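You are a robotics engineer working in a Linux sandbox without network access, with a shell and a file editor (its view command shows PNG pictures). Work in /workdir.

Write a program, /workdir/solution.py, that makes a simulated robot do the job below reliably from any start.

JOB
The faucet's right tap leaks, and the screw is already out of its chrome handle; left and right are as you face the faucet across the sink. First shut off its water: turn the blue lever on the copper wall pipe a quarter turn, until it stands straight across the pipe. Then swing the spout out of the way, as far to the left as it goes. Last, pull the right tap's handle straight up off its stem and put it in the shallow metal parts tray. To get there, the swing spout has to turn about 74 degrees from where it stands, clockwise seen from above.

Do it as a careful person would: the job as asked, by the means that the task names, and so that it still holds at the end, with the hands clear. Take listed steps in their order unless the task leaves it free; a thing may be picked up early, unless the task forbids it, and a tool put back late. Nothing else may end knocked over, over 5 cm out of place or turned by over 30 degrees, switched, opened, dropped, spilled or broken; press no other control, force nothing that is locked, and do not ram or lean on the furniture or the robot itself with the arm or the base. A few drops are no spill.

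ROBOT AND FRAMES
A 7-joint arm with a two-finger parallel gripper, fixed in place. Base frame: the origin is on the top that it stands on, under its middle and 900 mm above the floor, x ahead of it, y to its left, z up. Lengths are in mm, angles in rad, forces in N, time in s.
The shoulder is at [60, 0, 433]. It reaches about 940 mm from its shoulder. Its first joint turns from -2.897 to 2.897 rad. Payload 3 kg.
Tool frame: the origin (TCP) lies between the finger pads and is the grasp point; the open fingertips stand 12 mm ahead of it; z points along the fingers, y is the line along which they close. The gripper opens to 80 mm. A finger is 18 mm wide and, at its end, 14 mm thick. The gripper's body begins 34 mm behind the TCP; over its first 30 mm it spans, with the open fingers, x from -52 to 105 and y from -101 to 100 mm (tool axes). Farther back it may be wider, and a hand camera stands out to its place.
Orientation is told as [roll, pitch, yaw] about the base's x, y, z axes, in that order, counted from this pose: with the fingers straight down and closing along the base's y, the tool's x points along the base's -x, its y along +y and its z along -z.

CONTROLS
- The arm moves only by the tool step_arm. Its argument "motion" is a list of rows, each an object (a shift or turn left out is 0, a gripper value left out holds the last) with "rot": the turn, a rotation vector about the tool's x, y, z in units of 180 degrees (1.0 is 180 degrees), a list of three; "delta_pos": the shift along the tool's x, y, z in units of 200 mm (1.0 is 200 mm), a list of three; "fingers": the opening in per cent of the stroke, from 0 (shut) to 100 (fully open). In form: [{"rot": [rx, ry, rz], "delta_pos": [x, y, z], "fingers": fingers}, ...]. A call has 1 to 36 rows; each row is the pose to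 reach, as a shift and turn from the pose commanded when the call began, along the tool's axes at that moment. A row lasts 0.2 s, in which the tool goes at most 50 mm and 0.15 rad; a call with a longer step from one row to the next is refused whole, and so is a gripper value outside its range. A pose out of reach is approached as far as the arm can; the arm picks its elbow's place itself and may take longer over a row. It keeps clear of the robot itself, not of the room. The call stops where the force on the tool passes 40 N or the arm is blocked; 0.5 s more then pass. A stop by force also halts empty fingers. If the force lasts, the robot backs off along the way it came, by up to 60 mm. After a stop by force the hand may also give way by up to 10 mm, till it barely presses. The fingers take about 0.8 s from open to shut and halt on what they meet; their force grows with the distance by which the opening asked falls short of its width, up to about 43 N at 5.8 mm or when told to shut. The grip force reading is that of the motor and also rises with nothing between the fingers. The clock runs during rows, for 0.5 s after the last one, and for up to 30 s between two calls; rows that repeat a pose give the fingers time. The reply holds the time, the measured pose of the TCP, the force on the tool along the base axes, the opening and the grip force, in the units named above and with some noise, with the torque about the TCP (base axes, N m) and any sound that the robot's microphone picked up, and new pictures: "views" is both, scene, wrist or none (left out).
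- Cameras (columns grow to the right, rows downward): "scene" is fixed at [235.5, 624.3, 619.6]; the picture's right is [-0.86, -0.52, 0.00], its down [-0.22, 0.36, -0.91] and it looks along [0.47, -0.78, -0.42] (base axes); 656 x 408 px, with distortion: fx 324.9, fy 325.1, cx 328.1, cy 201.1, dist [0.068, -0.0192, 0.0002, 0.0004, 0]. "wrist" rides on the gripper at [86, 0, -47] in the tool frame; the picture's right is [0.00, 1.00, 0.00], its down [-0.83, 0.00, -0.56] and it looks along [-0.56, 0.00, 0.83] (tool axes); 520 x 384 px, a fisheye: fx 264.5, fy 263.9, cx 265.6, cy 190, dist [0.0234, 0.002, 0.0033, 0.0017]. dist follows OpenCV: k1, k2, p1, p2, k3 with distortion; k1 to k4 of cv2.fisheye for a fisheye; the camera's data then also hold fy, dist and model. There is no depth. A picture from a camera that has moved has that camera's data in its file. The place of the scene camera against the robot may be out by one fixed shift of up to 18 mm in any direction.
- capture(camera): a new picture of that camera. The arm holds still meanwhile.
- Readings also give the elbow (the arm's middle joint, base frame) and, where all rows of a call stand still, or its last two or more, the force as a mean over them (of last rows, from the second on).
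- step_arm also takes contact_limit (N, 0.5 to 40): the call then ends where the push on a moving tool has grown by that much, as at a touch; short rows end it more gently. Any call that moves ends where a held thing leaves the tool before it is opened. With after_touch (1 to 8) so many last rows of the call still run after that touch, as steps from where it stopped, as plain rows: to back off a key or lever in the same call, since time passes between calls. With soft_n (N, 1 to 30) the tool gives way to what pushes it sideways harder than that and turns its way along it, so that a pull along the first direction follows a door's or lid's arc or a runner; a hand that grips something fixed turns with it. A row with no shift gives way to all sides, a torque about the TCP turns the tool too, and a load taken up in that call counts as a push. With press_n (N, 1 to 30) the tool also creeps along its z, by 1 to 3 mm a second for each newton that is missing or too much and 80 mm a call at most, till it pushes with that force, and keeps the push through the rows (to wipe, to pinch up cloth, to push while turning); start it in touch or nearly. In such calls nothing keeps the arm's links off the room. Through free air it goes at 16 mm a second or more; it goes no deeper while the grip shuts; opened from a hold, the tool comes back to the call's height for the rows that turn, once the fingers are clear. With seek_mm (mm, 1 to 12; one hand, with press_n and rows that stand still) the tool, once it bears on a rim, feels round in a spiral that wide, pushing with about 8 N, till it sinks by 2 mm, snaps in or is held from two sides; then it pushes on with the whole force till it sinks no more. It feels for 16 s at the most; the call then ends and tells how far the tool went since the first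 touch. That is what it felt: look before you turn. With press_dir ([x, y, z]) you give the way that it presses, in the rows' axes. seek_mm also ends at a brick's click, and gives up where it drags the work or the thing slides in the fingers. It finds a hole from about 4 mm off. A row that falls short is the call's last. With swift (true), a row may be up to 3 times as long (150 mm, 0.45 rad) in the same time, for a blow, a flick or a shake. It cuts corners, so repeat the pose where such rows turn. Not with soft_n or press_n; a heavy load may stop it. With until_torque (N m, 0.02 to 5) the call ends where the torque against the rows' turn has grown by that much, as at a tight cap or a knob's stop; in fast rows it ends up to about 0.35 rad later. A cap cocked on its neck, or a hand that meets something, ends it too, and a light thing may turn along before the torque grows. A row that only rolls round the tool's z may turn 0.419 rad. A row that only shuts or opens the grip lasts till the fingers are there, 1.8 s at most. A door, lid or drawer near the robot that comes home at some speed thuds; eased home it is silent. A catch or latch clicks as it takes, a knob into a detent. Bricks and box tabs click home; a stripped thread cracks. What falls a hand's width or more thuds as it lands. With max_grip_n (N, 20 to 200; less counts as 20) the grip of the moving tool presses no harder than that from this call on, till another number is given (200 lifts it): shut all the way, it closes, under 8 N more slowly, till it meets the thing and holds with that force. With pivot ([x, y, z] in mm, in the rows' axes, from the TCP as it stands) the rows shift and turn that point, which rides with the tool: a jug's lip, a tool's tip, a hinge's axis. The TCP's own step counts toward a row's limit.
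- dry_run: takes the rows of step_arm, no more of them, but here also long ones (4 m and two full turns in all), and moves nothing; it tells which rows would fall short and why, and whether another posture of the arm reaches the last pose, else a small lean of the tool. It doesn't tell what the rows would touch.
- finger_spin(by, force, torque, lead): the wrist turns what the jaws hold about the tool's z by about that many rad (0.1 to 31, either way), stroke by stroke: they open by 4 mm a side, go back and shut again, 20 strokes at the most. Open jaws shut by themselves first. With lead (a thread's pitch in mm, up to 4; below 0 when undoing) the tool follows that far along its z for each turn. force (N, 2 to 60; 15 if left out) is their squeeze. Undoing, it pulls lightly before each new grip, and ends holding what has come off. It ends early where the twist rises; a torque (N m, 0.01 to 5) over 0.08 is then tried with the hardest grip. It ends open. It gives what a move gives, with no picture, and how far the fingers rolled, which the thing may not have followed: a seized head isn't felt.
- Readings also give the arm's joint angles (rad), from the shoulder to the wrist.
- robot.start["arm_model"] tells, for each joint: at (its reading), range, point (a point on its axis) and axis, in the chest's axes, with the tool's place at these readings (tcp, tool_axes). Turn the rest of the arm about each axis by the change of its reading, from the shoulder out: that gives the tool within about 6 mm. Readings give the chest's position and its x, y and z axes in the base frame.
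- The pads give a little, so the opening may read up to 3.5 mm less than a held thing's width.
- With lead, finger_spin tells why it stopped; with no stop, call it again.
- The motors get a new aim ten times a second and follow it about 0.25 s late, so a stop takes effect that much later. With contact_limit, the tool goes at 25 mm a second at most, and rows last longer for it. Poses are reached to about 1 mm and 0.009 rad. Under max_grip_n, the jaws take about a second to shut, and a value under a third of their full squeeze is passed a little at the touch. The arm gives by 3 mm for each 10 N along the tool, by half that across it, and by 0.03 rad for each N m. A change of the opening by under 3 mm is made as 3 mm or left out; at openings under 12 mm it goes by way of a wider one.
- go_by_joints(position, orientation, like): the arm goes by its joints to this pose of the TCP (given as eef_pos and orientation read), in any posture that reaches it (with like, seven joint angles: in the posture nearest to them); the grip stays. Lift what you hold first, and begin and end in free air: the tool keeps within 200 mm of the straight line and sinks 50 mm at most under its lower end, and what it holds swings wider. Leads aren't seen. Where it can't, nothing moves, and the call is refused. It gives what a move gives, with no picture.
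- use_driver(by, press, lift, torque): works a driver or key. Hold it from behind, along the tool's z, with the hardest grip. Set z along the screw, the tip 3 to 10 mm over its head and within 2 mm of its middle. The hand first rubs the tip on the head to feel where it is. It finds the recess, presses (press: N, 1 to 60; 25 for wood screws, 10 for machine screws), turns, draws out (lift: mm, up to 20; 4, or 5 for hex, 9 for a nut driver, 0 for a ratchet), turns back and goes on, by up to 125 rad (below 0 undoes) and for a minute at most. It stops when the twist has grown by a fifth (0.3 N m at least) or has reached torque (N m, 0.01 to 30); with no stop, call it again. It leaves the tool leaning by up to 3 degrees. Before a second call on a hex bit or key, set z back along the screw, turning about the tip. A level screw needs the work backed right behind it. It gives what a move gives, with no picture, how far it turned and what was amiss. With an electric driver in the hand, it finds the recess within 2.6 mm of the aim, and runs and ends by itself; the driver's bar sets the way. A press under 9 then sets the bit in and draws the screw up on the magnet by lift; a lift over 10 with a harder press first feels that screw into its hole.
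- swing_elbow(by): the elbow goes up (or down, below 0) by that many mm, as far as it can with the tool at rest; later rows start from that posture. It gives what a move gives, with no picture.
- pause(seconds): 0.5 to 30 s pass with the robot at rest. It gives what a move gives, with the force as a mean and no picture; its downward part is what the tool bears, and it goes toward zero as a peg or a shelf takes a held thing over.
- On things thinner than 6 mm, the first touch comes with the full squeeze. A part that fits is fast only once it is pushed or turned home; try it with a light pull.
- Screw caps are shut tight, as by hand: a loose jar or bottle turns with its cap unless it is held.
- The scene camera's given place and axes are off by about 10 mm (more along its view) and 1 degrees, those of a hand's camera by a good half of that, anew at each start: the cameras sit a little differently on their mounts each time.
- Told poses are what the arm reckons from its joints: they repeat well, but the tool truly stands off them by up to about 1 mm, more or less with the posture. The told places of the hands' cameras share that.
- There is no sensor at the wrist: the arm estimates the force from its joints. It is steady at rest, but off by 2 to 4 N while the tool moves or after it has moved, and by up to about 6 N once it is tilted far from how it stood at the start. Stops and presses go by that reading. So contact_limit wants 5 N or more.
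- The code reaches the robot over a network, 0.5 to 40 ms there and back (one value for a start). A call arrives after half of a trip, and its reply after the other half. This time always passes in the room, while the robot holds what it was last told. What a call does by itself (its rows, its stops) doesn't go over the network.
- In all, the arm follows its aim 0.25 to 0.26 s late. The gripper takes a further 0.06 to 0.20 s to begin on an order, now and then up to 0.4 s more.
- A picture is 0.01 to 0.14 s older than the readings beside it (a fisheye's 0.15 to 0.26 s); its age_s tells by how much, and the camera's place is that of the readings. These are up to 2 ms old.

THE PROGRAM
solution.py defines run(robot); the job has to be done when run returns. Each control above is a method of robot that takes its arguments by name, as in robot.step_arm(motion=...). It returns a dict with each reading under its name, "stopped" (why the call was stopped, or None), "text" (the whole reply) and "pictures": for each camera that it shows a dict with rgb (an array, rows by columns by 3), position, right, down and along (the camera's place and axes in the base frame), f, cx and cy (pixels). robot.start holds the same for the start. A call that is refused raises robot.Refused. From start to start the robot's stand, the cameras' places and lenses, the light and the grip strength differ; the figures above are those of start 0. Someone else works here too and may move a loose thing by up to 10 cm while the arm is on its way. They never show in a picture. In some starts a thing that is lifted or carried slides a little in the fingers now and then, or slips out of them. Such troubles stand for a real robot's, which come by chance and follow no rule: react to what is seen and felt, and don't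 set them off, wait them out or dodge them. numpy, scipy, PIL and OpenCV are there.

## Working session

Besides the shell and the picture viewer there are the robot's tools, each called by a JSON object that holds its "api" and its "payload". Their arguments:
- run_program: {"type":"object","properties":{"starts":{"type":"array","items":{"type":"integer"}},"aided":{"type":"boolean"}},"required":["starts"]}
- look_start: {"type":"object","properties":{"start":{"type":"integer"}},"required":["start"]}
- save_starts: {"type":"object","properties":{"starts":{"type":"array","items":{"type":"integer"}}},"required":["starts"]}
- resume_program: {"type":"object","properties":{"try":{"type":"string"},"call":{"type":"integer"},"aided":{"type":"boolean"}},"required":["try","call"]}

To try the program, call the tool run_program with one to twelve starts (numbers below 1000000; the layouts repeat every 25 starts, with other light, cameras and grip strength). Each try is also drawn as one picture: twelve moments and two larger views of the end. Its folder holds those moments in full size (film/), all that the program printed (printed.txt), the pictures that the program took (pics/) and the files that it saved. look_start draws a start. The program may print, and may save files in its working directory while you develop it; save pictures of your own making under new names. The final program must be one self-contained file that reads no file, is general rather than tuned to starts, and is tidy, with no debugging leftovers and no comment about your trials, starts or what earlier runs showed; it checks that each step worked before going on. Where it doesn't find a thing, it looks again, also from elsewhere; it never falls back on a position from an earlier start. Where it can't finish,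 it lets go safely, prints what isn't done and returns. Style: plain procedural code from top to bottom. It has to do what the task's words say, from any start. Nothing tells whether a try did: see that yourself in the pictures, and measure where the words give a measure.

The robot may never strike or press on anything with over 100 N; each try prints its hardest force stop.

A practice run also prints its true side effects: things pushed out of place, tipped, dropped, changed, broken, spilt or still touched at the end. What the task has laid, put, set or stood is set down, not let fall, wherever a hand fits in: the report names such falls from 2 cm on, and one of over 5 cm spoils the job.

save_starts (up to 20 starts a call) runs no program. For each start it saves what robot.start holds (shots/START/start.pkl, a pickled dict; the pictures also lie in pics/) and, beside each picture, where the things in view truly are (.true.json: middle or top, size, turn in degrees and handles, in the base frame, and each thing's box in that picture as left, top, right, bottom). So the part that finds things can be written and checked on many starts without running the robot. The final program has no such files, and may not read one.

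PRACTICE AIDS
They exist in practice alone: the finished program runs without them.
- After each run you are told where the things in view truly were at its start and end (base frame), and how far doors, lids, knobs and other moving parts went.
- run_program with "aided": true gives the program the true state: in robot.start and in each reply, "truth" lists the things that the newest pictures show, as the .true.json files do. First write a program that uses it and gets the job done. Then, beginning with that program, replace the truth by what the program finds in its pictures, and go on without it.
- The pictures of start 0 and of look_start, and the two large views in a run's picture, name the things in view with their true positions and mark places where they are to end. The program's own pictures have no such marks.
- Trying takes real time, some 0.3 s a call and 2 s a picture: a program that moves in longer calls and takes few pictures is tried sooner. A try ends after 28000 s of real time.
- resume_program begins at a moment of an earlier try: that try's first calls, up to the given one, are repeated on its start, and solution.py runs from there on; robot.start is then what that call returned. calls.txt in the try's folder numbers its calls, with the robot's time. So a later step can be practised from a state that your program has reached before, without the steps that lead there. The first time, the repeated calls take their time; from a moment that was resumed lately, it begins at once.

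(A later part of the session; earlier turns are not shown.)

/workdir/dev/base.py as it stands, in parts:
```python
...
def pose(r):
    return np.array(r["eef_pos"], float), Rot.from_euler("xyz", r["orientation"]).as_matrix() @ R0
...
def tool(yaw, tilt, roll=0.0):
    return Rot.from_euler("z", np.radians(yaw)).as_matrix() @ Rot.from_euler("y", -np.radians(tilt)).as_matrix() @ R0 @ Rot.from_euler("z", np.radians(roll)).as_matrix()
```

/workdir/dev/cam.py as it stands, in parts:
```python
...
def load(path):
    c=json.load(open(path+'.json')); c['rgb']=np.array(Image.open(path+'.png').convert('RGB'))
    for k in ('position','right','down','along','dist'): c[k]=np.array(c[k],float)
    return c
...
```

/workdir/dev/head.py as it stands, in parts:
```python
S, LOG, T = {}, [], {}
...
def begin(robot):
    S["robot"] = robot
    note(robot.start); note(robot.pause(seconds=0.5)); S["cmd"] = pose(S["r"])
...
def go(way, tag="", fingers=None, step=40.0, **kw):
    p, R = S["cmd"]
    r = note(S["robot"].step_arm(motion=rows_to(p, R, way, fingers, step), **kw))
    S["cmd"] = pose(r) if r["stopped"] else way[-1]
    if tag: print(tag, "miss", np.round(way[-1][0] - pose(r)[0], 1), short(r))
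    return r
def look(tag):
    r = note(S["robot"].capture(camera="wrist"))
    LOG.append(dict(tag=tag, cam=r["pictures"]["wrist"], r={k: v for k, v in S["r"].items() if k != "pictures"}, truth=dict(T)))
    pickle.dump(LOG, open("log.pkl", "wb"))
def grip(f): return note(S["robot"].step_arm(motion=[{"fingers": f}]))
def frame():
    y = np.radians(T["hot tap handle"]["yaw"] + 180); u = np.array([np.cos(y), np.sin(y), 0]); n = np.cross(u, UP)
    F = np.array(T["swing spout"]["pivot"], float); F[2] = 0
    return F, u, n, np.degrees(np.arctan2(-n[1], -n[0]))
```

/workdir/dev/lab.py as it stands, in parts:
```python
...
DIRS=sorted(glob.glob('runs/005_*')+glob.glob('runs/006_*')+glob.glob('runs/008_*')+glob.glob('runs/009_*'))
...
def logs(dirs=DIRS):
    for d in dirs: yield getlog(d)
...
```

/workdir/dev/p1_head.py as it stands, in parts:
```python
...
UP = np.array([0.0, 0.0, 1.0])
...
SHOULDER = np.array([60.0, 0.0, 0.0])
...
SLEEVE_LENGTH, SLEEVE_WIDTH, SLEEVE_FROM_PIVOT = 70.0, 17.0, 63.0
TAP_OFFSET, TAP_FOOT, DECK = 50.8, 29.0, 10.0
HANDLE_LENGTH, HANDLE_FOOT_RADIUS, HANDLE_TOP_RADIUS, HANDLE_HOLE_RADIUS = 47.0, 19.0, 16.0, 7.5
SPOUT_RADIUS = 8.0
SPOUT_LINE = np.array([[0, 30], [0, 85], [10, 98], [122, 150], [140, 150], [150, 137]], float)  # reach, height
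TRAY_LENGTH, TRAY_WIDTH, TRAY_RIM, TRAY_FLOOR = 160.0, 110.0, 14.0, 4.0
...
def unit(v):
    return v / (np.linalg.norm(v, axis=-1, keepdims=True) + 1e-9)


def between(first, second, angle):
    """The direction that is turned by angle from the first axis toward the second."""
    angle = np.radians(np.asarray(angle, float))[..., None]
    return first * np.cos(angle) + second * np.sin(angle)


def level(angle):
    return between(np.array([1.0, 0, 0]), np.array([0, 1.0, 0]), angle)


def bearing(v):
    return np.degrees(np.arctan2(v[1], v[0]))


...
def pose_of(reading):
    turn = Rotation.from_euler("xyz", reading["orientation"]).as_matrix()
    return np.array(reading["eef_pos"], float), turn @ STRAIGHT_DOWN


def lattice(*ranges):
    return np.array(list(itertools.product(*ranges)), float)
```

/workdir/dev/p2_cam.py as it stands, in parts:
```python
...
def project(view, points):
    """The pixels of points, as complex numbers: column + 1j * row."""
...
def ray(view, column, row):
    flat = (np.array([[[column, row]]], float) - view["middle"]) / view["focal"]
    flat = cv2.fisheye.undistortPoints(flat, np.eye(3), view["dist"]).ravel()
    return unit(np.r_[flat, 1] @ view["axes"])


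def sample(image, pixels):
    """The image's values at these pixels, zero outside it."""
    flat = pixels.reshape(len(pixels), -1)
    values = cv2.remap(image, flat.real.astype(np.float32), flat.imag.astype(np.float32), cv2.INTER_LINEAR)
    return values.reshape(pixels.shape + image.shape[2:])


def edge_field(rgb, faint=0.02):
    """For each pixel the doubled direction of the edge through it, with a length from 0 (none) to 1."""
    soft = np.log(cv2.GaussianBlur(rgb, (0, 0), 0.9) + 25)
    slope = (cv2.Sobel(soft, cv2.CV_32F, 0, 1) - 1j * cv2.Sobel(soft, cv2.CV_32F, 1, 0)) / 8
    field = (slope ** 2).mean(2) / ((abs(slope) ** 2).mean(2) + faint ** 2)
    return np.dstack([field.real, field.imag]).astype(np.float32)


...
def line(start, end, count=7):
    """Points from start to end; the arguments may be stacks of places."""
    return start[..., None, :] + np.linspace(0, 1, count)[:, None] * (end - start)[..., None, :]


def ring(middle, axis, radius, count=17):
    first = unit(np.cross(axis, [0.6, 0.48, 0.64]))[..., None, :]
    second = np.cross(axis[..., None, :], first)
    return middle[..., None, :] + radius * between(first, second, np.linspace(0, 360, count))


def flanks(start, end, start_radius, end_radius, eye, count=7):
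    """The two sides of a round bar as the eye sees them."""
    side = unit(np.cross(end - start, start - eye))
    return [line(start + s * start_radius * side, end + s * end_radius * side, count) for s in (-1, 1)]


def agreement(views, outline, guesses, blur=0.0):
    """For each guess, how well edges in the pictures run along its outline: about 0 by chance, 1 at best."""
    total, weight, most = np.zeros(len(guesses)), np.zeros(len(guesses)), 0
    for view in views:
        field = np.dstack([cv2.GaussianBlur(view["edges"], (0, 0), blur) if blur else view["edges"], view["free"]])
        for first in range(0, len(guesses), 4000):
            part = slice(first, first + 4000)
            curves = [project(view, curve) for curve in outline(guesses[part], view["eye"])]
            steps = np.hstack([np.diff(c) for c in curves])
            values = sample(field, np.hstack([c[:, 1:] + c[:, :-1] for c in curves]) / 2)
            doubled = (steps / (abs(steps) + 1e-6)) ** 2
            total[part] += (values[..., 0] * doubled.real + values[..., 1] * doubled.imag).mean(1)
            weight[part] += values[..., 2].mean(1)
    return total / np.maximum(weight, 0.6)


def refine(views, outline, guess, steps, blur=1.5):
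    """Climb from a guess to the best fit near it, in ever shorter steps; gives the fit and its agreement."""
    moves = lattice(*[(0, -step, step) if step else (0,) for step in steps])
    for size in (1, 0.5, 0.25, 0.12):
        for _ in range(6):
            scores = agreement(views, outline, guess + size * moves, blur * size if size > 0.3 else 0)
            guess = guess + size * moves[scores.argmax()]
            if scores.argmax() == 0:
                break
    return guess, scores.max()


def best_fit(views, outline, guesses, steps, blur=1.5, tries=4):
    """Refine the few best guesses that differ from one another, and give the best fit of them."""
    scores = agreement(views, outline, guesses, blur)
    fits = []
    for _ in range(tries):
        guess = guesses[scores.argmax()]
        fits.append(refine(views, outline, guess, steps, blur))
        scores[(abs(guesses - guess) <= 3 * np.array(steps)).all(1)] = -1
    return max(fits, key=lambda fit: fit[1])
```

View /workdir/dev/a.png

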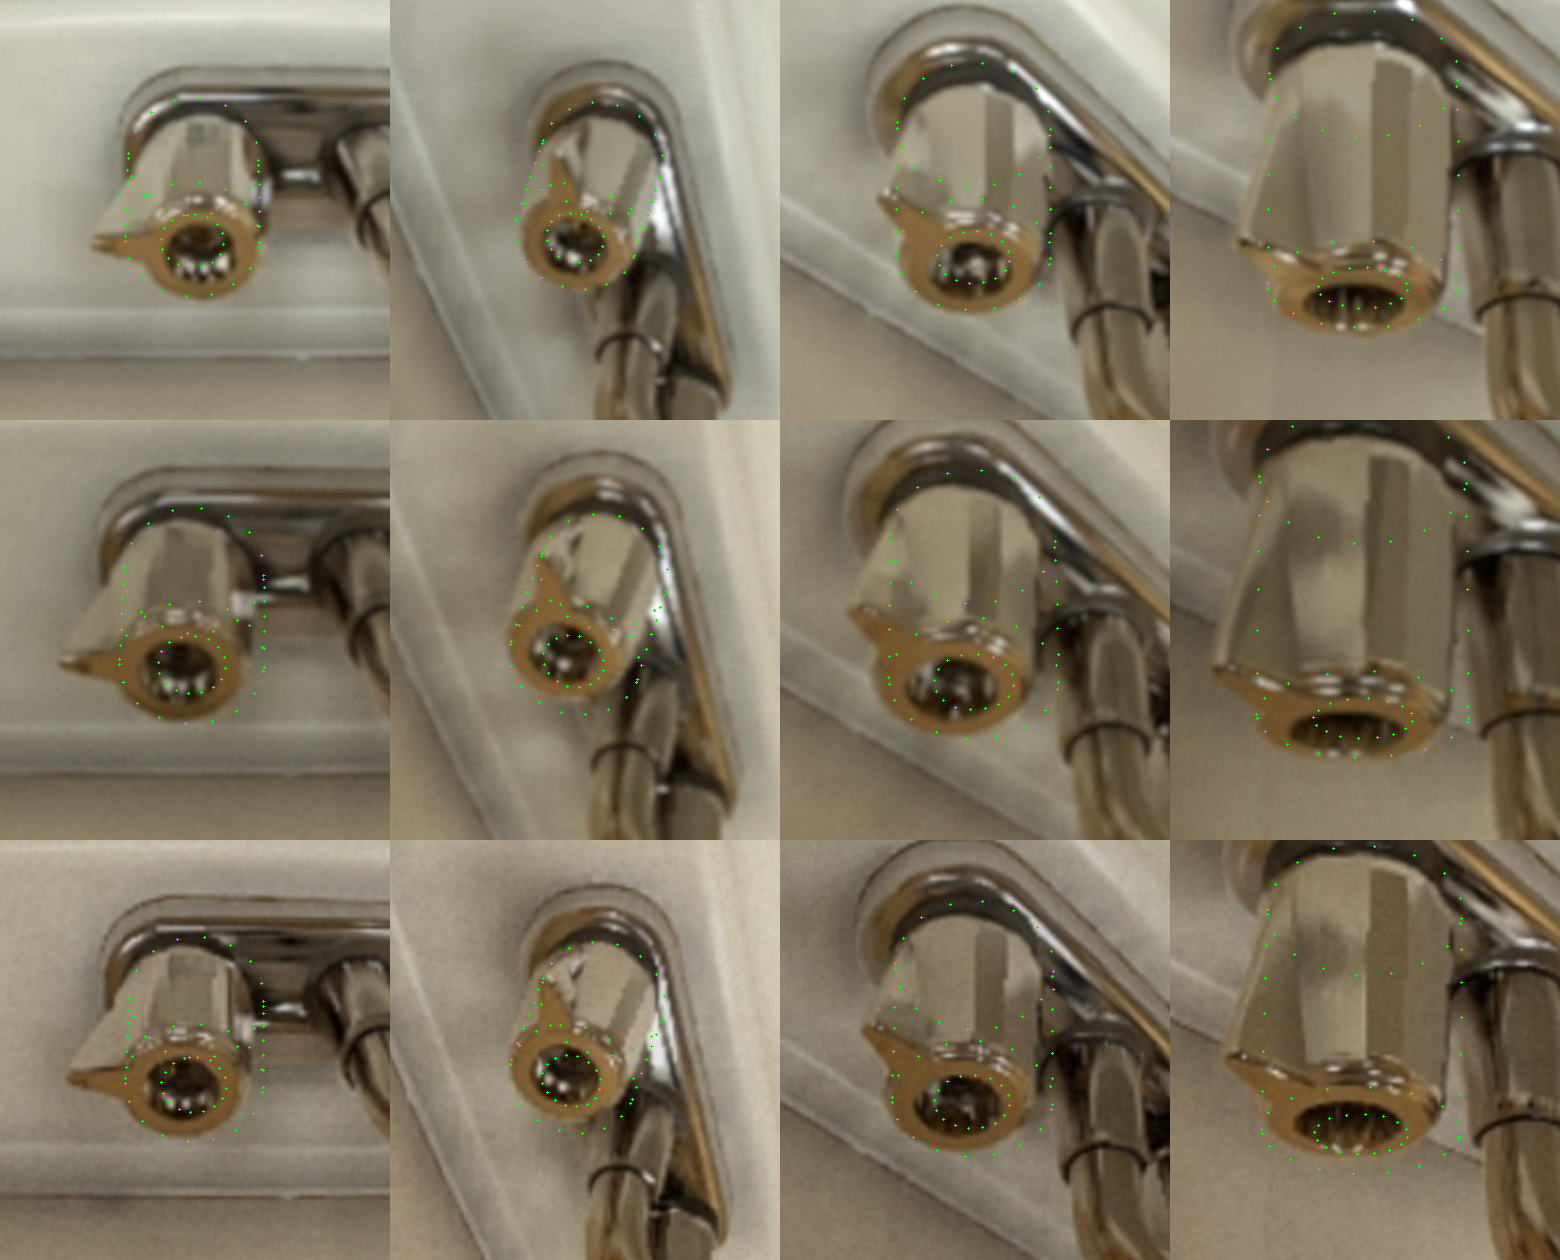

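```bash
cd /workdir; cat > dev/p3_find.py <<'E'
# ---------------------------------------------------------------- finding the things

def from_above(view, height, pitch=4.0, span=1100.0):
    """The picture laid out on a level plane: the edges there, as complex numbers, and each cell's place."""
    y, x = np.mgrid[-span:span:pitch, -span:span:pitch]
    places = np.dstack([x, y, np.full(x.shape, height)])
    pixels = project(view, places)
    field = edge_field(sample(view["rgb"], pixels))
    free = cv2.erode(sample(view["free"], pixels), np.ones((7, 7))) > 0.99
    return (field[..., 0] + 1j * field[..., 1]) * free, places


def blue_only(view):
    """The view with nothing left in it but the shapes of blue things."""
    red, green, blue = cv2.split(cv2.GaussianBlur(view["rgb"], (0, 0), 0.6))
    mask = ndimage.binary_fill_holes(ndimage.binary_closing((blue > 1.15 * red + 3) & (blue > green), iterations=2))
    edges = edge_field(np.dstack([mask] * 3).astype(np.float32) * 20 + 100)
    return dict(view, blue=mask & (view["free"] > 0), edges=edges * view["free"][..., None])


def sleeve_outline(right):
    """The lever's blue sleeve. A guess holds its middle and its angle from upright toward the right."""
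    def outline(guesses, eye):
        half = between(UP, right, guesses[:, 3]) * SLEEVE_LENGTH / 2
        a, b = flanks(guesses[:, :3] - half, guesses[:, :3] + half, SLEEVE_WIDTH / 2, SLEEVE_WIDTH / 2, eye)
        return [a, b, line(a[:, 0], b[:, 0], 5)[:, 1:4], line(a[:, -1], b[:, -1], 5)[:, 1:4]]
    return outline


def find_lever(views):
    """The middle of an upright blue sleeve, well above the counter, that two views or more agree on."""
    views = [blue_only(view) for view in views]
    guesses = []
    for view in views:
        labels, count = ndimage.label(ndimage.binary_opening(view["blue"]))
        for row, column in ndimage.center_of_mass(labels > 0, labels, range(1, count + 1)):
            guesses += [np.r_[view["eye"] + far * ray(view, column, row), 0] for far in range(120, 1100, 8)]
    guesses = np.array([guess for guess in guesses if guess[2] > 100])
    if len(guesses) == 0:
        return None
    fit, score = best_fit(views, sleeve_outline(level(0)), guesses, (4, 4, 4, 0), least=2)
    return fit[:3], score


def find_wall(views, lever):
    """The wall's axes: it runs along the longest straight edges, and its front is the robot's side of the lever."""
    angles = np.arange(0, 180, 0.5)
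    votes = np.zeros(len(angles))
    for view in views:
        field, places = from_above(view, 0.0)
        edge = abs(field) > 0.25
        for k, angle in enumerate(angles):
            along = (field[edge] * np.exp(-2j * np.radians(angle))).real
            across = (places[edge] @ level(angle + 90) / 4 + 400).astype(int)
            votes[k] += (np.bincount(across, np.maximum(along - 0.2, 0)) ** 3).sum()
    out = level(angles[ndimage.gaussian_filter1d(votes, 1.5, mode="wrap").argmax()] + 90)
    out *= np.sign(out @ (SHOULDER - lever))
    return np.array([np.cross(UP, out), out, UP])


def spout_line(foot, wall, angle):
    """Points along the middle of the spout, which points angle to the right of straight out."""
    outward = between(wall[1], wall[0], angle)[..., None, :]
    return foot[..., None, :] + SPOUT_LINE[:, :1] * outward + SPOUT_LINE[:, 1:] * UP


def faucet_outline(wall):
    """The spout, both taps and their plate. A guess holds the foot of the spout's axis and the spout's angle."""
    def outline(guesses, eye):
        foot = guesses[:, :3]
        tube = spout_line(foot, wall, guesses[:, 3])
        curves = flanks(tube[:, 2], tube[:, 3], SPOUT_RADIUS, SPOUT_RADIUS, eye, 9)
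        curves += flanks(tube[:, 0], tube[:, 1], SPOUT_RADIUS + 2, SPOUT_RADIUS, eye, 3)
        for side in (-1, 1):
            tap = foot + side * TAP_OFFSET * wall[0]
            rim = between(wall[1], side * wall[0], np.linspace(0, 120, 5))
            curves.append(ring(tap + (TAP_FOOT + HANDLE_LENGTH) * UP, UP, HANDLE_TOP_RADIUS, 9))
            curves.append((tap + (DECK + 8) * UP)[:, None] + PLATE_RADIUS * rim)
        front = foot + PLATE_RADIUS * wall[1] + (DECK + 8) * UP
        return curves + [line(front - TAP_OFFSET * wall[0], front + TAP_OFFSET * wall[0], 6)]
    return outline


def find_faucet(views, wall, lever):
    """Search the strip of counter along the wall for the faucet."""
    spots = lattice(np.arange(-1100, 1100, 8), np.arange(-60, 160, 8)) @ wall[:2] + lever * [1, 1, 0]
    spots = spots[np.linalg.norm(spots - SHOULDER, axis=1) < 950]
    guesses = np.array([[*spot, angle] for spot in spots for angle in range(-60, 61, 8)])
    return best_fit(views, faucet_outline(wall), guesses, (4, 4, 0, 4), tries=6)


def tray_outline(guesses, eye):
    """The tray's rim. A guess holds the middle of its foot and the bearing of its long sides."""
    middle, long, short = guesses[:, :3] + TRAY_RIM * UP, level(guesses[:, 3]), level(guesses[:, 3] + 90)
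    curves = []
    for out, along, far, length in ((long, short, TRAY_LENGTH, TRAY_WIDTH), (short, long, TRAY_WIDTH, TRAY_LENGTH)):
        for side in (-1, 1):
            edge, half = middle + side * (far / 2 - 1.5) * out, (length / 2 - 10) * along
            curves.append(line(edge - half, edge + half, 11))
    return curves


def find_tray(views, near=SHOULDER, within=900.0):
    """Search the counter for a rim of the tray's size, turned any way."""
    guesses = []
    for view in views:
        field, places = from_above(view, TRAY_RIM)
        field = cv2.GaussianBlur(np.dstack([field.real, field.imag]), (0, 0), 0.8)
        allowed = np.linalg.norm(places[..., :2] - near[:2], axis=2) < within
        found = []
        for angle in range(0, 180, 5):
            sides = []
            for side in tray_outline(np.array([[0.0, 0, 0, angle]]), None):
                doubled = np.exp(2j * np.radians(bearing(side[0, -1] - side[0, 0])))
                along = (field @ [doubled.real, doubled.imag]).astype(np.float32)
                sides.append(np.mean([np.roll(along, (-round(y / 4), -round(x / 4)), (0, 1)) for x, y, _ in side[0]], 0))
            score = (np.mean(sides, 0) + np.min(sides, 0)) * allowed
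            found.append((score.max(), *places.reshape(-1, 3)[score.argmax(), :2], 0, angle))
        guesses += [guess[1:] for guess in sorted(found)[-4:]]
    return best_fit(views, tray_outline, np.array(guesses), (3, 3, 0, 2))


E
python3 - <<'E'
s=open('dev/p2_cam.py').read()
s=s.replace("def agreement(views, outline, guesses, blur=0.0):","def agreement(views, outline, guesses, blur=0.0, least=1):")
s=s.replace("total, weight, most = np.zeros(len(guesses)), np.zeros(len(guesses)), 0","total, weight = np.zeros((2, len(guesses)))")
s=s.replace("np.maximum(weight, 0.6)","np.maximum(weight, least - 0.3)")
s=s.replace("def refine(views, outline, guess, steps, blur=1.5):","def refine(views, outline, guess, steps, blur=1.5, least=1):")
s=s.replace("blur * size if size > 0.3 else 0)","blur * size if size > 0.3 else 0, least)")
s=s.replace("blur=1.5, tries=4):","blur=1.5, least=1, tries=4):").replace("agreement(views, outline, guesses, blur)\n","agreement(views, outline, guesses, blur, least)\n").replace("guess, steps, blur))","guess, steps, blur, least))")
open('dev/p2_cam.py','w').write(s)
s=open('dev/p1_head.py').read()
s=s.replace("TAP_OFFSET, TAP_FOOT, DECK = 50.8, 29.0, 10.0","TAP_OFFSET, TAP_FOOT, PLATE_RADIUS, DECK = 50.8, 29.0, 26.0, 10.0").replace("47.0, 19.0, 16.0, 7.5","47.0, 18.0, 15.0, 8.5")
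open('dev/p1_head.py','w').write(s)
E
cat > dev/e1.py <<'E'
exec(open('dev/lab.py').read())
for d in logs():
    V=[d['view'](t) for t in d['survey']]; W=d['W']; t0=time.time()
    lev,s=find_lever(V); t1=time.time()
    wall=find_wall(V,lev); t2=time.time()
    f,fs=find_faucet(V,wall,lev); t3=time.time()
    tr,ts=find_tray(V); t4=time.time()
    print(d['name'],'lever',W@(lev-d['C'])-[0,3,63],f"{s:.2f} wall {bearing(wall[1])-bearing(W[1]):.1f}",'faucet',(W@(f[:3]-d['F']))[:2],f"{f[3]:.0f} {fs:.2f}",'tray',(W@(tr[:3]-d['tray']['centre']))[:2],f"{(tr[3]-d['tray']['yaw']+90)%180-90:.0f} {ts:.2f}",np.diff([t0,t1,t2,t3,t4]),flush=True)
E
timeout 550 python3 dev/e1.py
```

```text
005_start4 lever [  5.2 -12.8  -3.6] 0.74 wall 0.0 faucet [ 0.7 -9.3] 20 0.43 tray [ 4.4 -9.4] -1 0.80 [0.7 2.9 3.6 4.3]
006_start0 lever [ 3.1  0.5 -0.3] 0.62 wall -0.5 faucet [ 1.9 -2.8] 16 0.48 tray [-2.  -2.2] -1 0.77 [0.7 2.5 3.9 4.3]
006_start1 lever [ 1.6  0.9 -1.5] 0.70 wall 0.0 faucet [5.4 7.8] 16 0.54 tray [3.3 0.5] 1 0.80 [0.7 3.3 3.9 4.2]
006_start11 lever [ 2.5 -5.2 -1. ] 0.71 wall 0.0 faucet [ 0.1 -0.7] 18 0.52 tray [ 0.3 -4.2] -1 0.78 [0.7 2.6 3.9 4.2]
006_start12 lever [ 3.4 -2.9 -3.6] 0.73 wall -0.5 faucet [4.6 1.2] 17 0.55 tray [ 1.6 -0.4] -0 0.83 [0.7 2.9 3.7 4.1]
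006_start16 lever [ 2.8 -1.1 -2.2] 0.74 wall 0.0 faucet [7.6 3.4] 13 0.57 tray [ 4.3 -0.5] 0 0.84 [0.7 2.6 3.8 4.5]
006_start2 lever [2.1 9.8 1.3] 0.72 wall 0.0 faucet [8.6 2.8] 16 0.52 tray [1.4 6. ] -0 0.86 [0.7 2.7 4.1 4.5]
006_start3 lever [ 0.2 -9.1 -4.7] 0.61 wall 0.5 faucet [-4.7  1.6] 17 0.49 tray [-2.6 -4.7] 0 0.78 [0.7 2.6 3.8 4.1]
008_start5 lever [-1.  -6.9 -3.7] 0.71 wall 0.0 faucet [-7.7 -0.4] 19 0.50 tray [-1.6 -3.2] 0 0.84 [0.7 2.3 3.5 4.2]
008_start6 lever [ 5.4 -8.3 -3.3] 0.67 wall 0.0 faucet [-0.5 -6. ] 17 0.48 tray [ 1.8 -2.8] -0 0.79 [0.7 2.5 3.5 4. ]
008_start7 lever [ 3.7 -1.3 -4.3] 0.77 wall 0.0 faucet [10.3  7.1] 13 0.58 tray [2.5 2.5] -1 0.78 [0.7 2.3 3.6 3.9]
008_start8 lever [-2.   1.8 -2. ] 0.67 wall 0.5 faucet [3.2 6.9] 16 0.51 tray [-1.6  3.4] 1 0.85 [0.7 2.6 3.6 3.8]
009_start10 lever [-1.9 -1.  -2.1] 0.74 wall 0.5 faucet [3.3 7.7] 15 0.56 tray [2.2 1.1] -2 0.80 [0.6 2.2 3.4 3.7]
009_start13 lever [ 4.7 -1.1 -1.1] 0.61 wall 0.0 faucet [5.5 1.6] 16 0.44 tray [ 5.1 -1.1] -0 0.87 [0.6 2.3 3.3 4. ]
009_start14 lever [ 2.3  1.  -0.2] 0.75 wall 0.0 faucet [4.7 5.1] 16 0.56 tray [ 0.6 -0.1] 0 0.80 [0.7 2.7 3.7 4. ]
009_start6 lever [ 4.2 -5.8 -0.9] 0.65 wall 0.0 faucet [-0.1 -6.3] 17 0.45 tray [ 4.1 -6.5] -0 0.81 [0.7 2.6 3.9 4.4]
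009_start8 lever [-2.7  2.4 -1.3] 0.65 wall 0.5 faucet [ 6.3 10.7] 16 0.51 tray [-0.9  3.9] 1 0.81 [0.8 3.  3.9 3.9]
009_start9 lever [ 6.5 -2.4 -5.2] 0.63 wall -0.5 faucet [ 5.6 -0.5] 16 0.52 tray [4.3 1. ] -1 0.86 [0.6 2.7 3.6 4.1]
```

```bash
cd /workdir; cat > dev/e2.py <<'E'
exec(open('dev/lab.py').read())
def blank(V,P,r):
    out=[]
    for v in V:
        v=dict(v); px=project(v,P[None])[0]; rad=r/np.linalg.norm(P-v['eye'])*264
        rows,cols=np.indices(v['free'].shape); m=abs(cols+1j*rows-px)>rad
        v['free']=v['free']*m; v['edges']=v['edges']*m[...,None]; out.append(v)
    return out
for d in logs(DIRS[::2]):
    V=[d['view'](t) for t in d['survey']]; W=d['W']; lev=d['C']+63*UP
    a=find_lever(blank(V,lev,70)); f,fs=find_faucet(blank(V,d['F']+80*UP+40*W[1],150),W,lev); tr,ts=find_tray(blank(V,np.array(d['tray']['centre']),110))
    print(d['name'],W@(a[0]-d['F']),f"{a[1]:.2f}",W@(f[:3]-d['F']),f"{fs:.2f}",W@(tr[:3]-d['F']),f"{ts:.2f}",flush=True)
E
cat > dev/e3.py <<'E'
exec(open('dev/lab.py').read())
for d in logs():
    W=d['W']; by=d['by']; off=np.array([6,-8,4.])
    V=[blue_only(d['view'](t)) for t in ('lever1','lever2')]
    l1,s1=refine(V,sleeve_outline(W[0]),np.r_[d['C']+63*UP+off,0],(4,4,4,3),3)
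    V.append(blue_only(d['view']('lever3')))
    l2,s2=refine(V,sleeve_outline(W[0]),l1,(2,2,2,2))
    v=[blue_only(d['view']('lever7'))]; piv=l2[:3]-63*between(UP,W[0],l2[3])
    g=np.array([[*(piv+63*between(UP,W[0],a)),a] for a in range(0,120,3)],float)
    l3,s3=best_fit(v,lambda g,eye: sleeve_outline(W[0])(np.c_[g[:,:1]*W[0]+g[:,1:2]*UP+piv,g[:,2]],eye),np.c_[(g[:,:3]-piv)@W[[0,2]].T,g[:,3]],(2,2,2))
    V=[d['view'](t) for t in ('faucet1','faucet2')]
    g=np.r_[d['F']+off*[1,1,0],12]+lattice(range(-16,17,4),range(-16,17,4),[0],range(-12,13,3))
    f,fs=best_fit(V,faucet_outline(W),g,(2,2,0,1.5))
    g=np.array([[*f[:3],a] for a in range(-80,61,2)])
    f2,fs2=best_fit([d['view']('faucet6')],faucet_outline(W),g,(1,1,0,1))
    print(d['name'],W@(l1[:3]-d['C'])-[0,3,63],W@(l2[:3]-d['C'])-[0,3,63],f"{l2[3]:.1f} {s1:.2f} {s2:.2f} | end {l3[2]-90+by['lever7']['truth']['cold shut-off valve']['now']:.1f} {s3:.2f} | faucet",W@(f[:3]-d['F']),f"{f[3]:.1f} {fs:.2f} end {f2[3]:.1f} {fs2:.2f}",flush=True)
E
(python3 dev/e2.py > /tmp/e2.txt 2>&1 &) ; python3 dev/e3.py; sleep 45; cat /tmp/e2.txt
```

```text
005_start4 [ 2.  -3.5  0.5] [ 2.2 -3.8  0.2] 0.0 0.73 0.78 | end 0.0 0.71 | faucet [-3.8 -7.   0. ] 18.2 0.62 end -58.9 0.68
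006_start0 [-0.  -0.9  0. ] [-1.4 -2.3 -0.8] -0.8 0.77 0.67 | end 0.0 0.86 | faucet [ 1.  -2.8  0. ] 14.3 0.66 end -59.6 0.72
006_start1 [-0.4 -1.2 -4. ] [ 0.3 -1.2  0.2] 0.1 0.53 0.65 | end 0.4 0.65 | faucet [-1.2  4.4  0. ] 18.0 0.53 end -59.9 0.73
006_start11 [ 0.4 -0.5  1.5] [ 0.4 -0.9  0.2] 0.4 0.76 0.77 | end 0.0 0.78 | faucet [-2.1 -0.3  0. ] 18.2 0.63 end -58.5 0.71
006_start12 [ 2. -2. -3.] [ 0.5 -2.5  0.5] -0.9 0.73 0.67 | end -0.2 0.79 | faucet [0.8 1.8 0. ] 17.6 0.57 end -61.0 0.66
006_start16 [-1.1 -2.  -0.5] [-0.  -1.3  0.5] 0.8 0.76 0.74 | end -0.8 0.82 | faucet [-2.1 -0.7  0. ] 17.6 0.65 end -59.5 0.73
006_start2 [ 3.6 -0.2 -4. ] [ 2.1  0.2 -1. ] -0.8 0.81 0.71 | end 0.0 0.82 | faucet [3.9 5.3 0. ] 16.7 0.52 end -59.9 0.69
006_start3 [-0.3 -2.   3.5] [ 0.7 -2.   0.5] 0.8 0.61 0.66 | end 0.2 0.79 | faucet [-1.6 -1.6  0. ] 18.9 0.61 end -59.2 0.63
008_start5 [-0.7 -1.6 -0.5] [ 0.2 -0.7  0.8] 0.9 0.76 0.79 | end -0.3 0.80 | faucet [-2.3 -2.   0. ] 18.4 0.63 end -62.2 0.63
008_start6 [ 2.5 -2.7  2.5] [ 0.2 -5.7  0.7] 0.1 0.80 0.62 | end 0.8 0.82 | faucet [-0.7 -6.4  0. ] 17.4 0.62 end -58.8 0.67
008_start7 [ 2.8 -3.  -2.5] [ 1.8 -4.1 -0.5] -0.2 0.66 0.68 | end -0.5 0.69 | faucet [ 3.4 -1.6  0. ] 15.9 0.62 end -61.9 0.61
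008_start8 [ 0.3 -0.5 -4. ] [ 2.1  2.7 -0.2] 0.3 0.74 0.61 | end -0.3 0.71 | faucet [2.  4.1 0. ] 17.6 0.53 end -59.6 0.63
009_start10 [15.2 -0.5  4. ] [15.9 -0.5  1.8] 0.4 0.30 0.29 | end -0.7 0.67 | faucet [-0.5  2.6  0. ] 18.8 0.57 end -61.9 0.60
009_start13 [ 1.  -5.5 -2. ] [ 0.7 -5.1 -1.2] -0.0 0.77 0.78 | end 0.3 0.85 | faucet [4.8 3.  0. ] 14.6 0.50 end -60.5 0.65
009_start14 [-1.4 -0.9 -1.5] [ 0.4  0.5 -0.7] 0.9 0.78 0.73 | end -1.0 0.69 | faucet [-0.7  2.5  0. ] 18.8 0.54 end -62.2 0.61
009_start6 [ 2.5 -1.2  4. ] [ 1.9 -1.7  1.5] -0.2 0.71 0.69 | end -0.7 0.81 | faucet [-0.  -3.9  0. ] 17.4 0.61 end -58.6 0.65
009_start8 [0.7 0.5 1.5] [ 1.4  0.5 -0.2] 0.1 0.64 0.73 | end 0.0 0.82 | faucet [1.9 0.2 0. ] 16.7 0.61 end -59.2 0.62
009_start9 [ 4.6 -1.9  0. ] [ 1.  -9.3 -4.5] -0.3 0.74 0.60 | end -0.5 0.68 | faucet [ 5.3 -2.5  0. ] 15.9 0.58 end -60.6 0.65
005_start4 [329.1 263.2 115.7] 0.20 [-103.5  -18.5    0. ] 0.47 [ 28.1 -36.1   0. ] 0.38
006_start1 [369.4 275.5 189.9] 0.21 [-164.8   12.1    0. ] 0.49 [994.1 698.2   0. ] 0.43
006_start12 [906.4 134.2 321.3] 0.08 [-105.   -5.    0.] 0.47 [  9.5 -25.1   0. ] 0.39
006_start2 [712.  371.6 442.7] 0.10 [-128.   -25.2    0. ] 0.41 [-469.7  301.4    0. ] 0.52
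008_start5 [346.5 265.3 155. ] 0.22 [-124.8  -22.2    0. ] 0.41 [-491.8  306.2    0. ] 0.53
008_start7 [372.4 281.4 220.2] 0.21 [-174.8  -16.3    0. ] 0.50 [990.8 698.4   0. ] 0.49
009_start10 [368.9 278.8 205.6] 0.23 [-168.7    1.1    0. ] 0.55 [996.8 696.6   0. ] 0.50
```

```bash
cd /workdir; cat > dev/e4.py <<'E'
exec(open('dev/lab.py').read())
for d in logs(DIRS[int(sys.argv[1])::4]):
    W=d['W']; lever=d['C']+63*UP; s=d['name']
    for faint in (0.02,0.04,0.07):
        V=[d['view'](t) for t in d['survey']]
        for v in V: v['edges']=edge_field(v['rgb'],faint)*v['free'][...,None]
        spots = lattice(np.arange(-1100, 1100, 8), np.arange(-60, 160, 8)) @ W[:2] + lever * [1, 1, 0]
        spots = spots[np.linalg.norm(spots - SHOULDER, axis=1) < 950]
        g = np.array([[*spot, angle] for spot in spots for angle in range(-60, 61, 8)])
        near=np.linalg.norm(g[:,:3]-d['F'],axis=1)<45
        a=best_fit(V, faucet_outline(W), g[near], (4, 4, 0, 4), least=2); b=best_fit(V, faucet_outline(W), g[~near], (4, 4, 0, 4), least=2)
        s+=f" | {a[1]:.2f} {b[1]:.2f} {(W@(b[0][:3]-d['F']))[:2].round()}"
    print(s,flush=True)
E
(python3 dev/e4.py 1 > /tmp/e4.txt 2>&1 &) ; python3 dev/e4.py 0; sleep 5; cat /tmp/e4.txt
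```

```text
005_start4 | 0.43 0.26 [-178.   19.] | 0.37 0.15 [-181.   19.] | 0.29 0.11 [-345.   44.]
006_start12 | 0.55 0.24 [-172.   25.] | 0.47 0.15 [-287.   57.] | 0.36 0.12 [504.  59.]
008_start5 | 0.50 0.30 [-378.  -71.] | 0.42 0.24 [-386.  -68.] | 0.32 0.18 [-386.  -68.]
009_start10 | 0.56 0.29 [-173.   35.] | 0.49 0.17 [-168.   35.] | 0.38 0.18 [-24.  36.]
009_start8 | 0.51 0.28 [-358.  -59.] | 0.44 0.23 [-370.  -60.] | 0.34 0.17 [-370.  -60.]
006_start0 | 0.48 0.29 [976.  83.] | 0.41 0.22 [976.  83.] | 0.33 0.18 [-371.  -73.]
006_start16 | 0.57 0.29 [-172.   31.] | 0.50 0.21 [-25.  38.] | 0.40 0.18 [-25.  39.]
008_start6 | 0.48 0.28 [-376.  -82.] | 0.42 0.22 [-376.  -82.] | 0.33 0.17 [-377.  -83.]
009_start13 | 0.44 0.29 [-371.  -78.] | 0.38 0.22 [-371.  -70.] | 0.29 0.17 [-363. -105.]
009_start9 | 0.52 0.28 [-357.  -67.] | 0.45 0.22 [-359.  -69.] | 0.36 0.17 [-360.  -75.]
```

```bash
cd /workdir; cat > dev/e5.py <<'E'
exec(open('dev/lab.py').read())
def top_outline(g,eye): return [ring(g[:,:3],UP,14.3),ring(g[:,:3],UP,8.5)]
def lateral(v,outline,g0,rng,step):
    d=unit(g0[:3]-v['eye']); a=unit(np.cross(d,UP)); b=np.cross(d,a)
    def o(g,eye): return outline(np.c_[g0[:3]+g[:,:1]*a+g[:,1:2]*b,np.tile(g0[3:],(len(g),1))],eye)
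    r=np.arange(-rng,rng+.1,step); f,s=best_fit([v],o,lattice(r,r),(step/2,step/2),1.0,tries=2)
    return g0[:3]+f[0]*a+f[1]*b,s
out=[]
for d in logs():
    W=d['W']; by=d['by']; obs=[]
    for t in by:
        v=d['view'](t); tr=by[t]['truth']
        def vis(P,m=25):
            p=project(v,P[None])[0]; return m<p.real<520-m and m<p.imag<384 and sample(v['free'],np.array([[p+m*1j]]))[0,0]>0.9
        if t.startswith('survey') or t in('lever1','lever2','lever3','lever7'):
            a=90-tr['cold shut-off valve']['now'] if t=='lever7' else 0
            P=d['C']+3*W[1]+63*between(UP,W[0],a)
            if vis(P):
                X,s=lateral(blue_only(v),sleeve_outline(W[0]),np.r_[P,a],14,2)
                if s>0.55: obs.append((t,'lever' if a<45 else 'lever_end',P,project(v,X[None])[0]))
        if t in('handle1','handle2','handle3','handle4','faucet6','faucet7','faucet8','faucet2'):
            P=d['F']+50.8*W[0]+76*UP
            if vis(P,10):
                X,s=lateral(v,top_outline,P,6,1.5)
                if s>0.4: obs.append((t,'handle',P,project(v,X[None])[0]))
        if t.startswith('survey') or t in('tray0',):
            P=np.array(d['tray']['centre'])*[1,1,0]
            if vis(P,40):
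                X,s=lateral(v,tray_outline,np.r_[P,d['tray']['yaw']],14,2)
                if s>0.6: obs.append((t,'tray',P,project(v,X[None])[0]))
    t=d['survey'][-1]; p,R=pose_of(by[t]['r']); pads=project(d['view'](t),p+PADS@R.T)
    cams={t:{k:x for k,x in by[t]['cam'].items() if k!='rgb'} for t in by}
    out.append(dict(name=d['name'],W=W,obs=obs,pads=pads,padpose=(t,p,R),cams=cams,fix=d['fix'])); print(d['name'],len(obs),end='; ',flush=True)
pickle.dump(out,open('dev/obs.pkl','wb'))
E
python3 dev/e5.py; cat > dev/e6.py <<'E'
exec(open('dev/lab.py').read())
D=pickle.load(open('dev/obs.pkl','rb'))
def mv(c,x):
    A=np.array([c['right'],c['down'],c['along']],float)
    return dict(eye=np.array(c['position'])+x[:3]@A,axes=Rotation.from_rotvec(x[3:],degrees=True).as_matrix().T@A,focal=np.array([c['f'],c['fy']]),middle=np.array([c['cx'],c['cy']]),dist=np.array(c['dist'])[:4])
def proj(v,P):
    x,y,z=((P-v['eye'])@v['axes'].T).T; off=np.hypot(x,y); a=np.arctan2(off,z); b=a*np.polyval(np.r_[v['dist'][::-1],1],a*a)/off
    return v['focal'][0]*x*b+v['middle'][0]+1j*(v['focal'][1]*y*b+v['middle'][1])
def res(z,show=False):
    out=[]
    for k,d in enumerate(D):
        x=z[8+6*k:14+6*k]; t,p,R=d['padpose']
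        m=(proj(mv(d['cams'][t],x),p+np.array([[z[0],z[3]-z[1],z[2]],[z[0],z[3]+z[1],z[2]]])@R.T)-d['pads'])/0.7; out+=[m.real,m.imag]
        ms=[]
        for t,kind,P,uv in d['obs']:
            if kind=='lever': P=P+z[4]*d['W'][1]+z[5]*UP
            if kind=='lever_end': P=P+z[4]*d['W'][1]+z[5]*d['W'][0]
            if kind=='handle': P=P+z[6]*UP
            if kind=='tray': P=P+z[7]*UP
            v=mv(d['cams'][t],x); ms.append((proj(v,P)-uv)/(0.4+220/np.linalg.norm(P-v['eye'])))
        ms=np.array(ms); out+=[ms.real,ms.imag,x[:3]/6,x[3:]/0.6]
        if show: print(d['name'],x.round(2),d['fix'],f"rms {np.sqrt((abs(ms)**2).mean()):.2f}")
    return np.concatenate(out+[z[4:8]/[2,3,0.7,2]])
r=least_squares(res,np.r_[0.85,44.25,2.46,0,np.zeros(4+6*len(D))],loss='soft_l1')
np.set_printoptions(precision=2); print(r.x[:8],np.sqrt(np.diag(np.linalg.inv(r.jac.T@r.jac)))[:8]); res(r.x,True)
X=r.x[8:].reshape(-1,6); print(X.mean(0),X.std(0))
E
python3 dev/e6.py
```

```text
005_start4 9; 006_start0 9; 006_start1 10; 006_start11 11; 006_start12 9; 006_start16 10; 006_start2 11; 006_start3 9; 008_start5 12; 008_start6 11; 008_start7 12; 008_start8 13; 009_start10 13; 009_start13 14; 009_start14 13; 009_start6 12; 009_start8 14; 009_start9 12; [-0.49 45.3   2.63  0.98 -0.32 -0.22  0.7   1.01] [3.46 1.78 2.1  0.23 0.67 0.31 0.53 1.09]
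005_start4 [  1.41  -2.8  -14.05   0.9    0.42  -0.02] [  1.2   -4.36 -11.94   0.02] rms 1.40
006_start0 [ 2.13 -8.81  2.93  0.16  0.07  0.01] [ 1.62 -8.85  4.27  0.29] rms 1.53
006_start1 [-0.82  2.1   4.78 -0.18  0.13 -0.01] [-1.64  2.16  5.73 -0.25] rms 2.08
006_start11 [ 4.57 -0.29  7.85  0.41 -0.08  0.95] [ 3.39 -0.94  9.19  0.93] rms 1.28
006_start12 [ 8.07  0.62 -5.93 -0.08  0.36  0.12] [ 7.79  0.72 -4.6   0.34] rms 1.43
006_start16 [ 3.5   2.89  5.82  0.02  0.27 -0.02] [2.99 2.84 6.94 0.02] rms 1.39
006_start2 [ 1.76  1.66 -0.74 -0.72  0.6  -0.17] [ 2.02  2.61 -0.08  0.02] rms 1.49
006_start3 [ 0.17  3.46 -3.78  0.43 -0.51  0.11] [-2.1   2.73 -2.16 -0.16] rms 1.56
008_start5 [  2.25   3.38 -11.79   0.17  -0.62   0.04] [-0.11  3.3  -9.88 -0.06] rms 1.41
008_start6 [ 4.07  0.98 -0.89  0.73  0.11  0.13] [ 3.18 -0.04  1.03  0.15] rms 1.54
008_start7 [ 2.99 -4.13  4.2  -0.35  0.5   0.28] [ 2.68 -3.39  5.27  0.31] rms 1.63
008_start8 [-0.4  -1.96 -9.55 -0.54 -0.07  0.26] [-1.91 -1.08 -8.68 -0.05] rms 1.24
009_start10 [ 0.3  -3.01 -9.64 -0.1  -0.37 -0.2 ] [-1.36 -2.99 -8.51 -0.49] rms 1.52
009_start13 [ 6.71 -6.28 -0.65  0.17  0.45  0.78] [ 6.49 -6.37  0.78  0.81] rms 2.35
009_start14 [ 1.36  5.1   5.29 -0.13  0.27 -0.01] [1.11 4.98 6.15 0.11] rms 1.87
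009_start6 [ 4.12  1.05 -0.77  0.74  0.13  0.24] [ 3.11 -0.04  1.01  0.18] rms 1.36
009_start8 [-0.36 -1.95 -9.21 -0.56 -0.11  0.31] [-1.9  -1.01 -8.56 -0.09] rms 1.34
009_start9 [ 2.43  3.47 -4.71 -0.12  0.69 -0.34] [ 2.84  3.51 -3.49 -0.11] rms 2.49
[ 2.46 -0.25 -2.27  0.05  0.12  0.14] [2.36 3.63 6.5  0.45 0.36 0.31]
```

```bash
cd /workdir; sed -i 's/^PADS = .*/PADS = np.array([[0.0, -44.0, 2.6], [0.0, 46.0, 2.6]])  # middles of the open pads, tool frame/' dev/p1_head.py; ls runs/009_start9/film runs/010_start6; python3 -c "
from PIL import Image
print(Image.open('runs/010_start6/film.png').size)"
```

```text
runs/009_start9/film:
00_0s.png
01_12s.png
02_25s.png
03_36s.png
04_48s.png
05_60s.png
06_65s.png
07_76s.png
08_88s.png
09_103s.png
10_117s.png
11_127s.png

runs/010_start6:
calls.txt
film
film.png
log.pkl
pics
printed.txt
solution.py
(1280, 1000)
```

View /workdir/runs/010_start6/film.png

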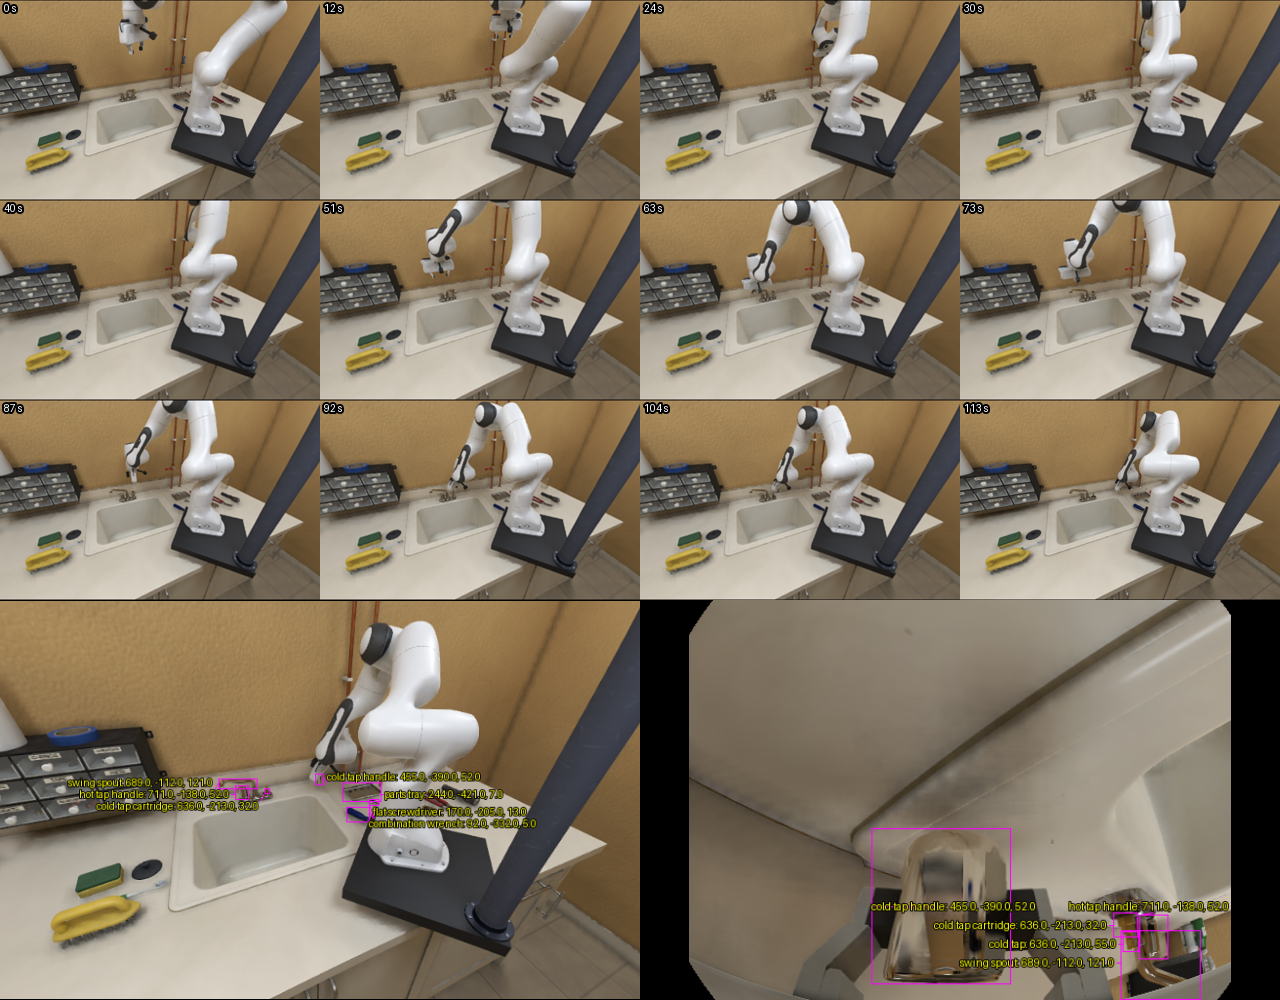

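```bash
cd /workdir; cat > dev/touch_run.py <<'E'
def run(robot):
    begin(robot); look("first")
    F, u, n, H = frame()
    def at(a, b, z): return F + a * u + b * n + z * UP
    def room(): p = pose(S["r"])[0] - F; return np.round([p @ u, p @ n, p[2]], 1)
    go([(at(90, 30, 200), tool(H + 45, 20)), (at(200, 40, 200), tool(H + 45, 20))])
    grip(100)
    for yaw, tilt, z in ((0, 0, 35), (0, 20, 35), (0, 30, 38), (20, 20, 35), (20, 30, 38), (45, 20, 35), (45, 20, 52), (45, 30, 40), (70, 20, 35), (90, 20, 35), (90, 20, 100)):
        Q = tool(H + yaw, tilt); start = np.interp(yaw, [0, 90], [-15, 35])
        go([(at(200, 40, 90), Q), (at(200, start, z), Q)])
        r = go([(at(200, start - 75, z), Q)], step=3, contact_limit=6)
        print(yaw, tilt, z, room(), bool(r["stopped"]), r["ft_torque"])
        go([(at(200, 40, 90), Q)])
    for tilt in (20, 30, 40):
        Q = tool(H + 10, tilt)
        go([(at(268, 0, 110), Q), (at(268, 0, 60), Q)])
        r = go([(at(268, 0, 10), Q)], step=3, contact_limit=6)
        print("down", tilt, room(), bool(r["stopped"]), r["ft_torque"])
        go([(at(268, 0, 110), Q)])
    Q = tool(H + 45, 20)
    go([(at(100, 20, 140), Q), (at(50.8, 0, 60) - 50 * Q[:, 2], Q)]); grip(70)
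    go([(at(50.8, 0, 60), Q)], step=10)
    r = go([(at(50.8, 0, 32), Q)], step=2, contact_limit=6); print("deep", room(), r["force"], r["ft_torque"]); look("deep")
    go([(at(50.8, 0, 60), Q), (at(50.8, 0, 60) - 60 * Q[:, 2], Q)])
E
cat dev/base.py dev/head.py dev/touch_run.py > solution.py
```

```text
(no output)
```

{"api": "resume_program", "payload": {"try": "009_start6", "call": 81, "aided": true}}

```text
start 6: the program ran to its end; ended at 186 s after 52 calls; force stops 1, the hardest at 40 N; side effects: none; picture: runs/011_start6/film.png
truly, at the start (base frame, mm): cold shut-off valve middle [286.0, -597.0, 285.0], turned to 90.0 degrees (shut 0.0, open 90.0); swing spout middle [613.0, -145.0, 121.0], turned to 17.0 degrees (shut -60.0, open 60.0)
truly, at the end (base frame, mm): swing spout middle [689.0, -112.0, 121.0], turned to -60.0 degrees (shut -60.0, open 60.0); cold tap handle middle [633.0, -215.0, 52.0], turned -135.0 degrees; hot tap handle middle [711.0, -138.0, 52.0], turned 45.0 degrees; spout outlet middle [711.0, -31.0, 137.0], turned to 0.0 degrees (shut 0.0, open 0.0); hot shut-off valve middle [395.0, -488.0, 230.0], turned to -0.0 degrees (shut 0.0, open 90.0); compression nut middle [931.0, 110.0, 200.0], turned -115.0 degrees
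truly, parts that move: cold shut-off valve turns from 0 (shut) to 90 (open) degrees: 90 at the start, 90 to 90 on the way, 90 at the end; swing spout turns from -60 (shut) to 60 (open) degrees: 17 at the start, -60 to 17 on the way, -60 at the end; spout outlet turns from 0 (shut) to 0 (open) degrees: 0 at the start, 0 to 0 on the way, 0 at the end; hot shut-off valve turns from 0 (shut) to 90 (open) degrees: -0 at the start, -0 to -0 on the way, -0 at the end
0 0 35 [200.3 -37.1  34.6] True [-0.2, -0.03, 0.02]
0 20 35 [199.6 -55.5  34.9] True [-0.19, -0.04, 0.01]
0 30 38 [200.4 -66.6  37.9] True [-0.11, -0.03, 0.08]
20 20 35 [200.3 -52.3  34.7] True [-0.12, -0.08, 0.11]
20 30 38 [200.  -57.8  38.5] True [-0.14, -0.01, 0.11]
45 20 35 [199.8 -19.3  34.5] True [-0.12, -0.19, 0.18]
45 20 52 [199.8 -19.6  52.8] True [-0.41, -0.23, -0.19]
45 30 40 [200.9 -25.4  40.5] True [-0.26, -0.02, 0.13]
70 20 35 [199.5   4.5  34.2] True [-0.22, -0.01, -0.03]
90 20 35 [199.8  11.4  35. ] True [-0.27, -0.24, -0.1]
90 20 100 [200.2  -7.4 100. ] True [-0.2, -0.25, -0.02]
down 20 [267.2   0.4  19.1] True [-0.19, -0.02, 0.16]
down 30 [267.9  -0.4  19.7] True [-0.12, 0.21, 0.11]
down 40 [268.7   0.4 105.6] False [-0.04, 0.1, 0.07]
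deep [ 51.3  -1.  124.9] [-1.4, 0.5, -0.5] [-0.13, -0.15, -0.01]
```

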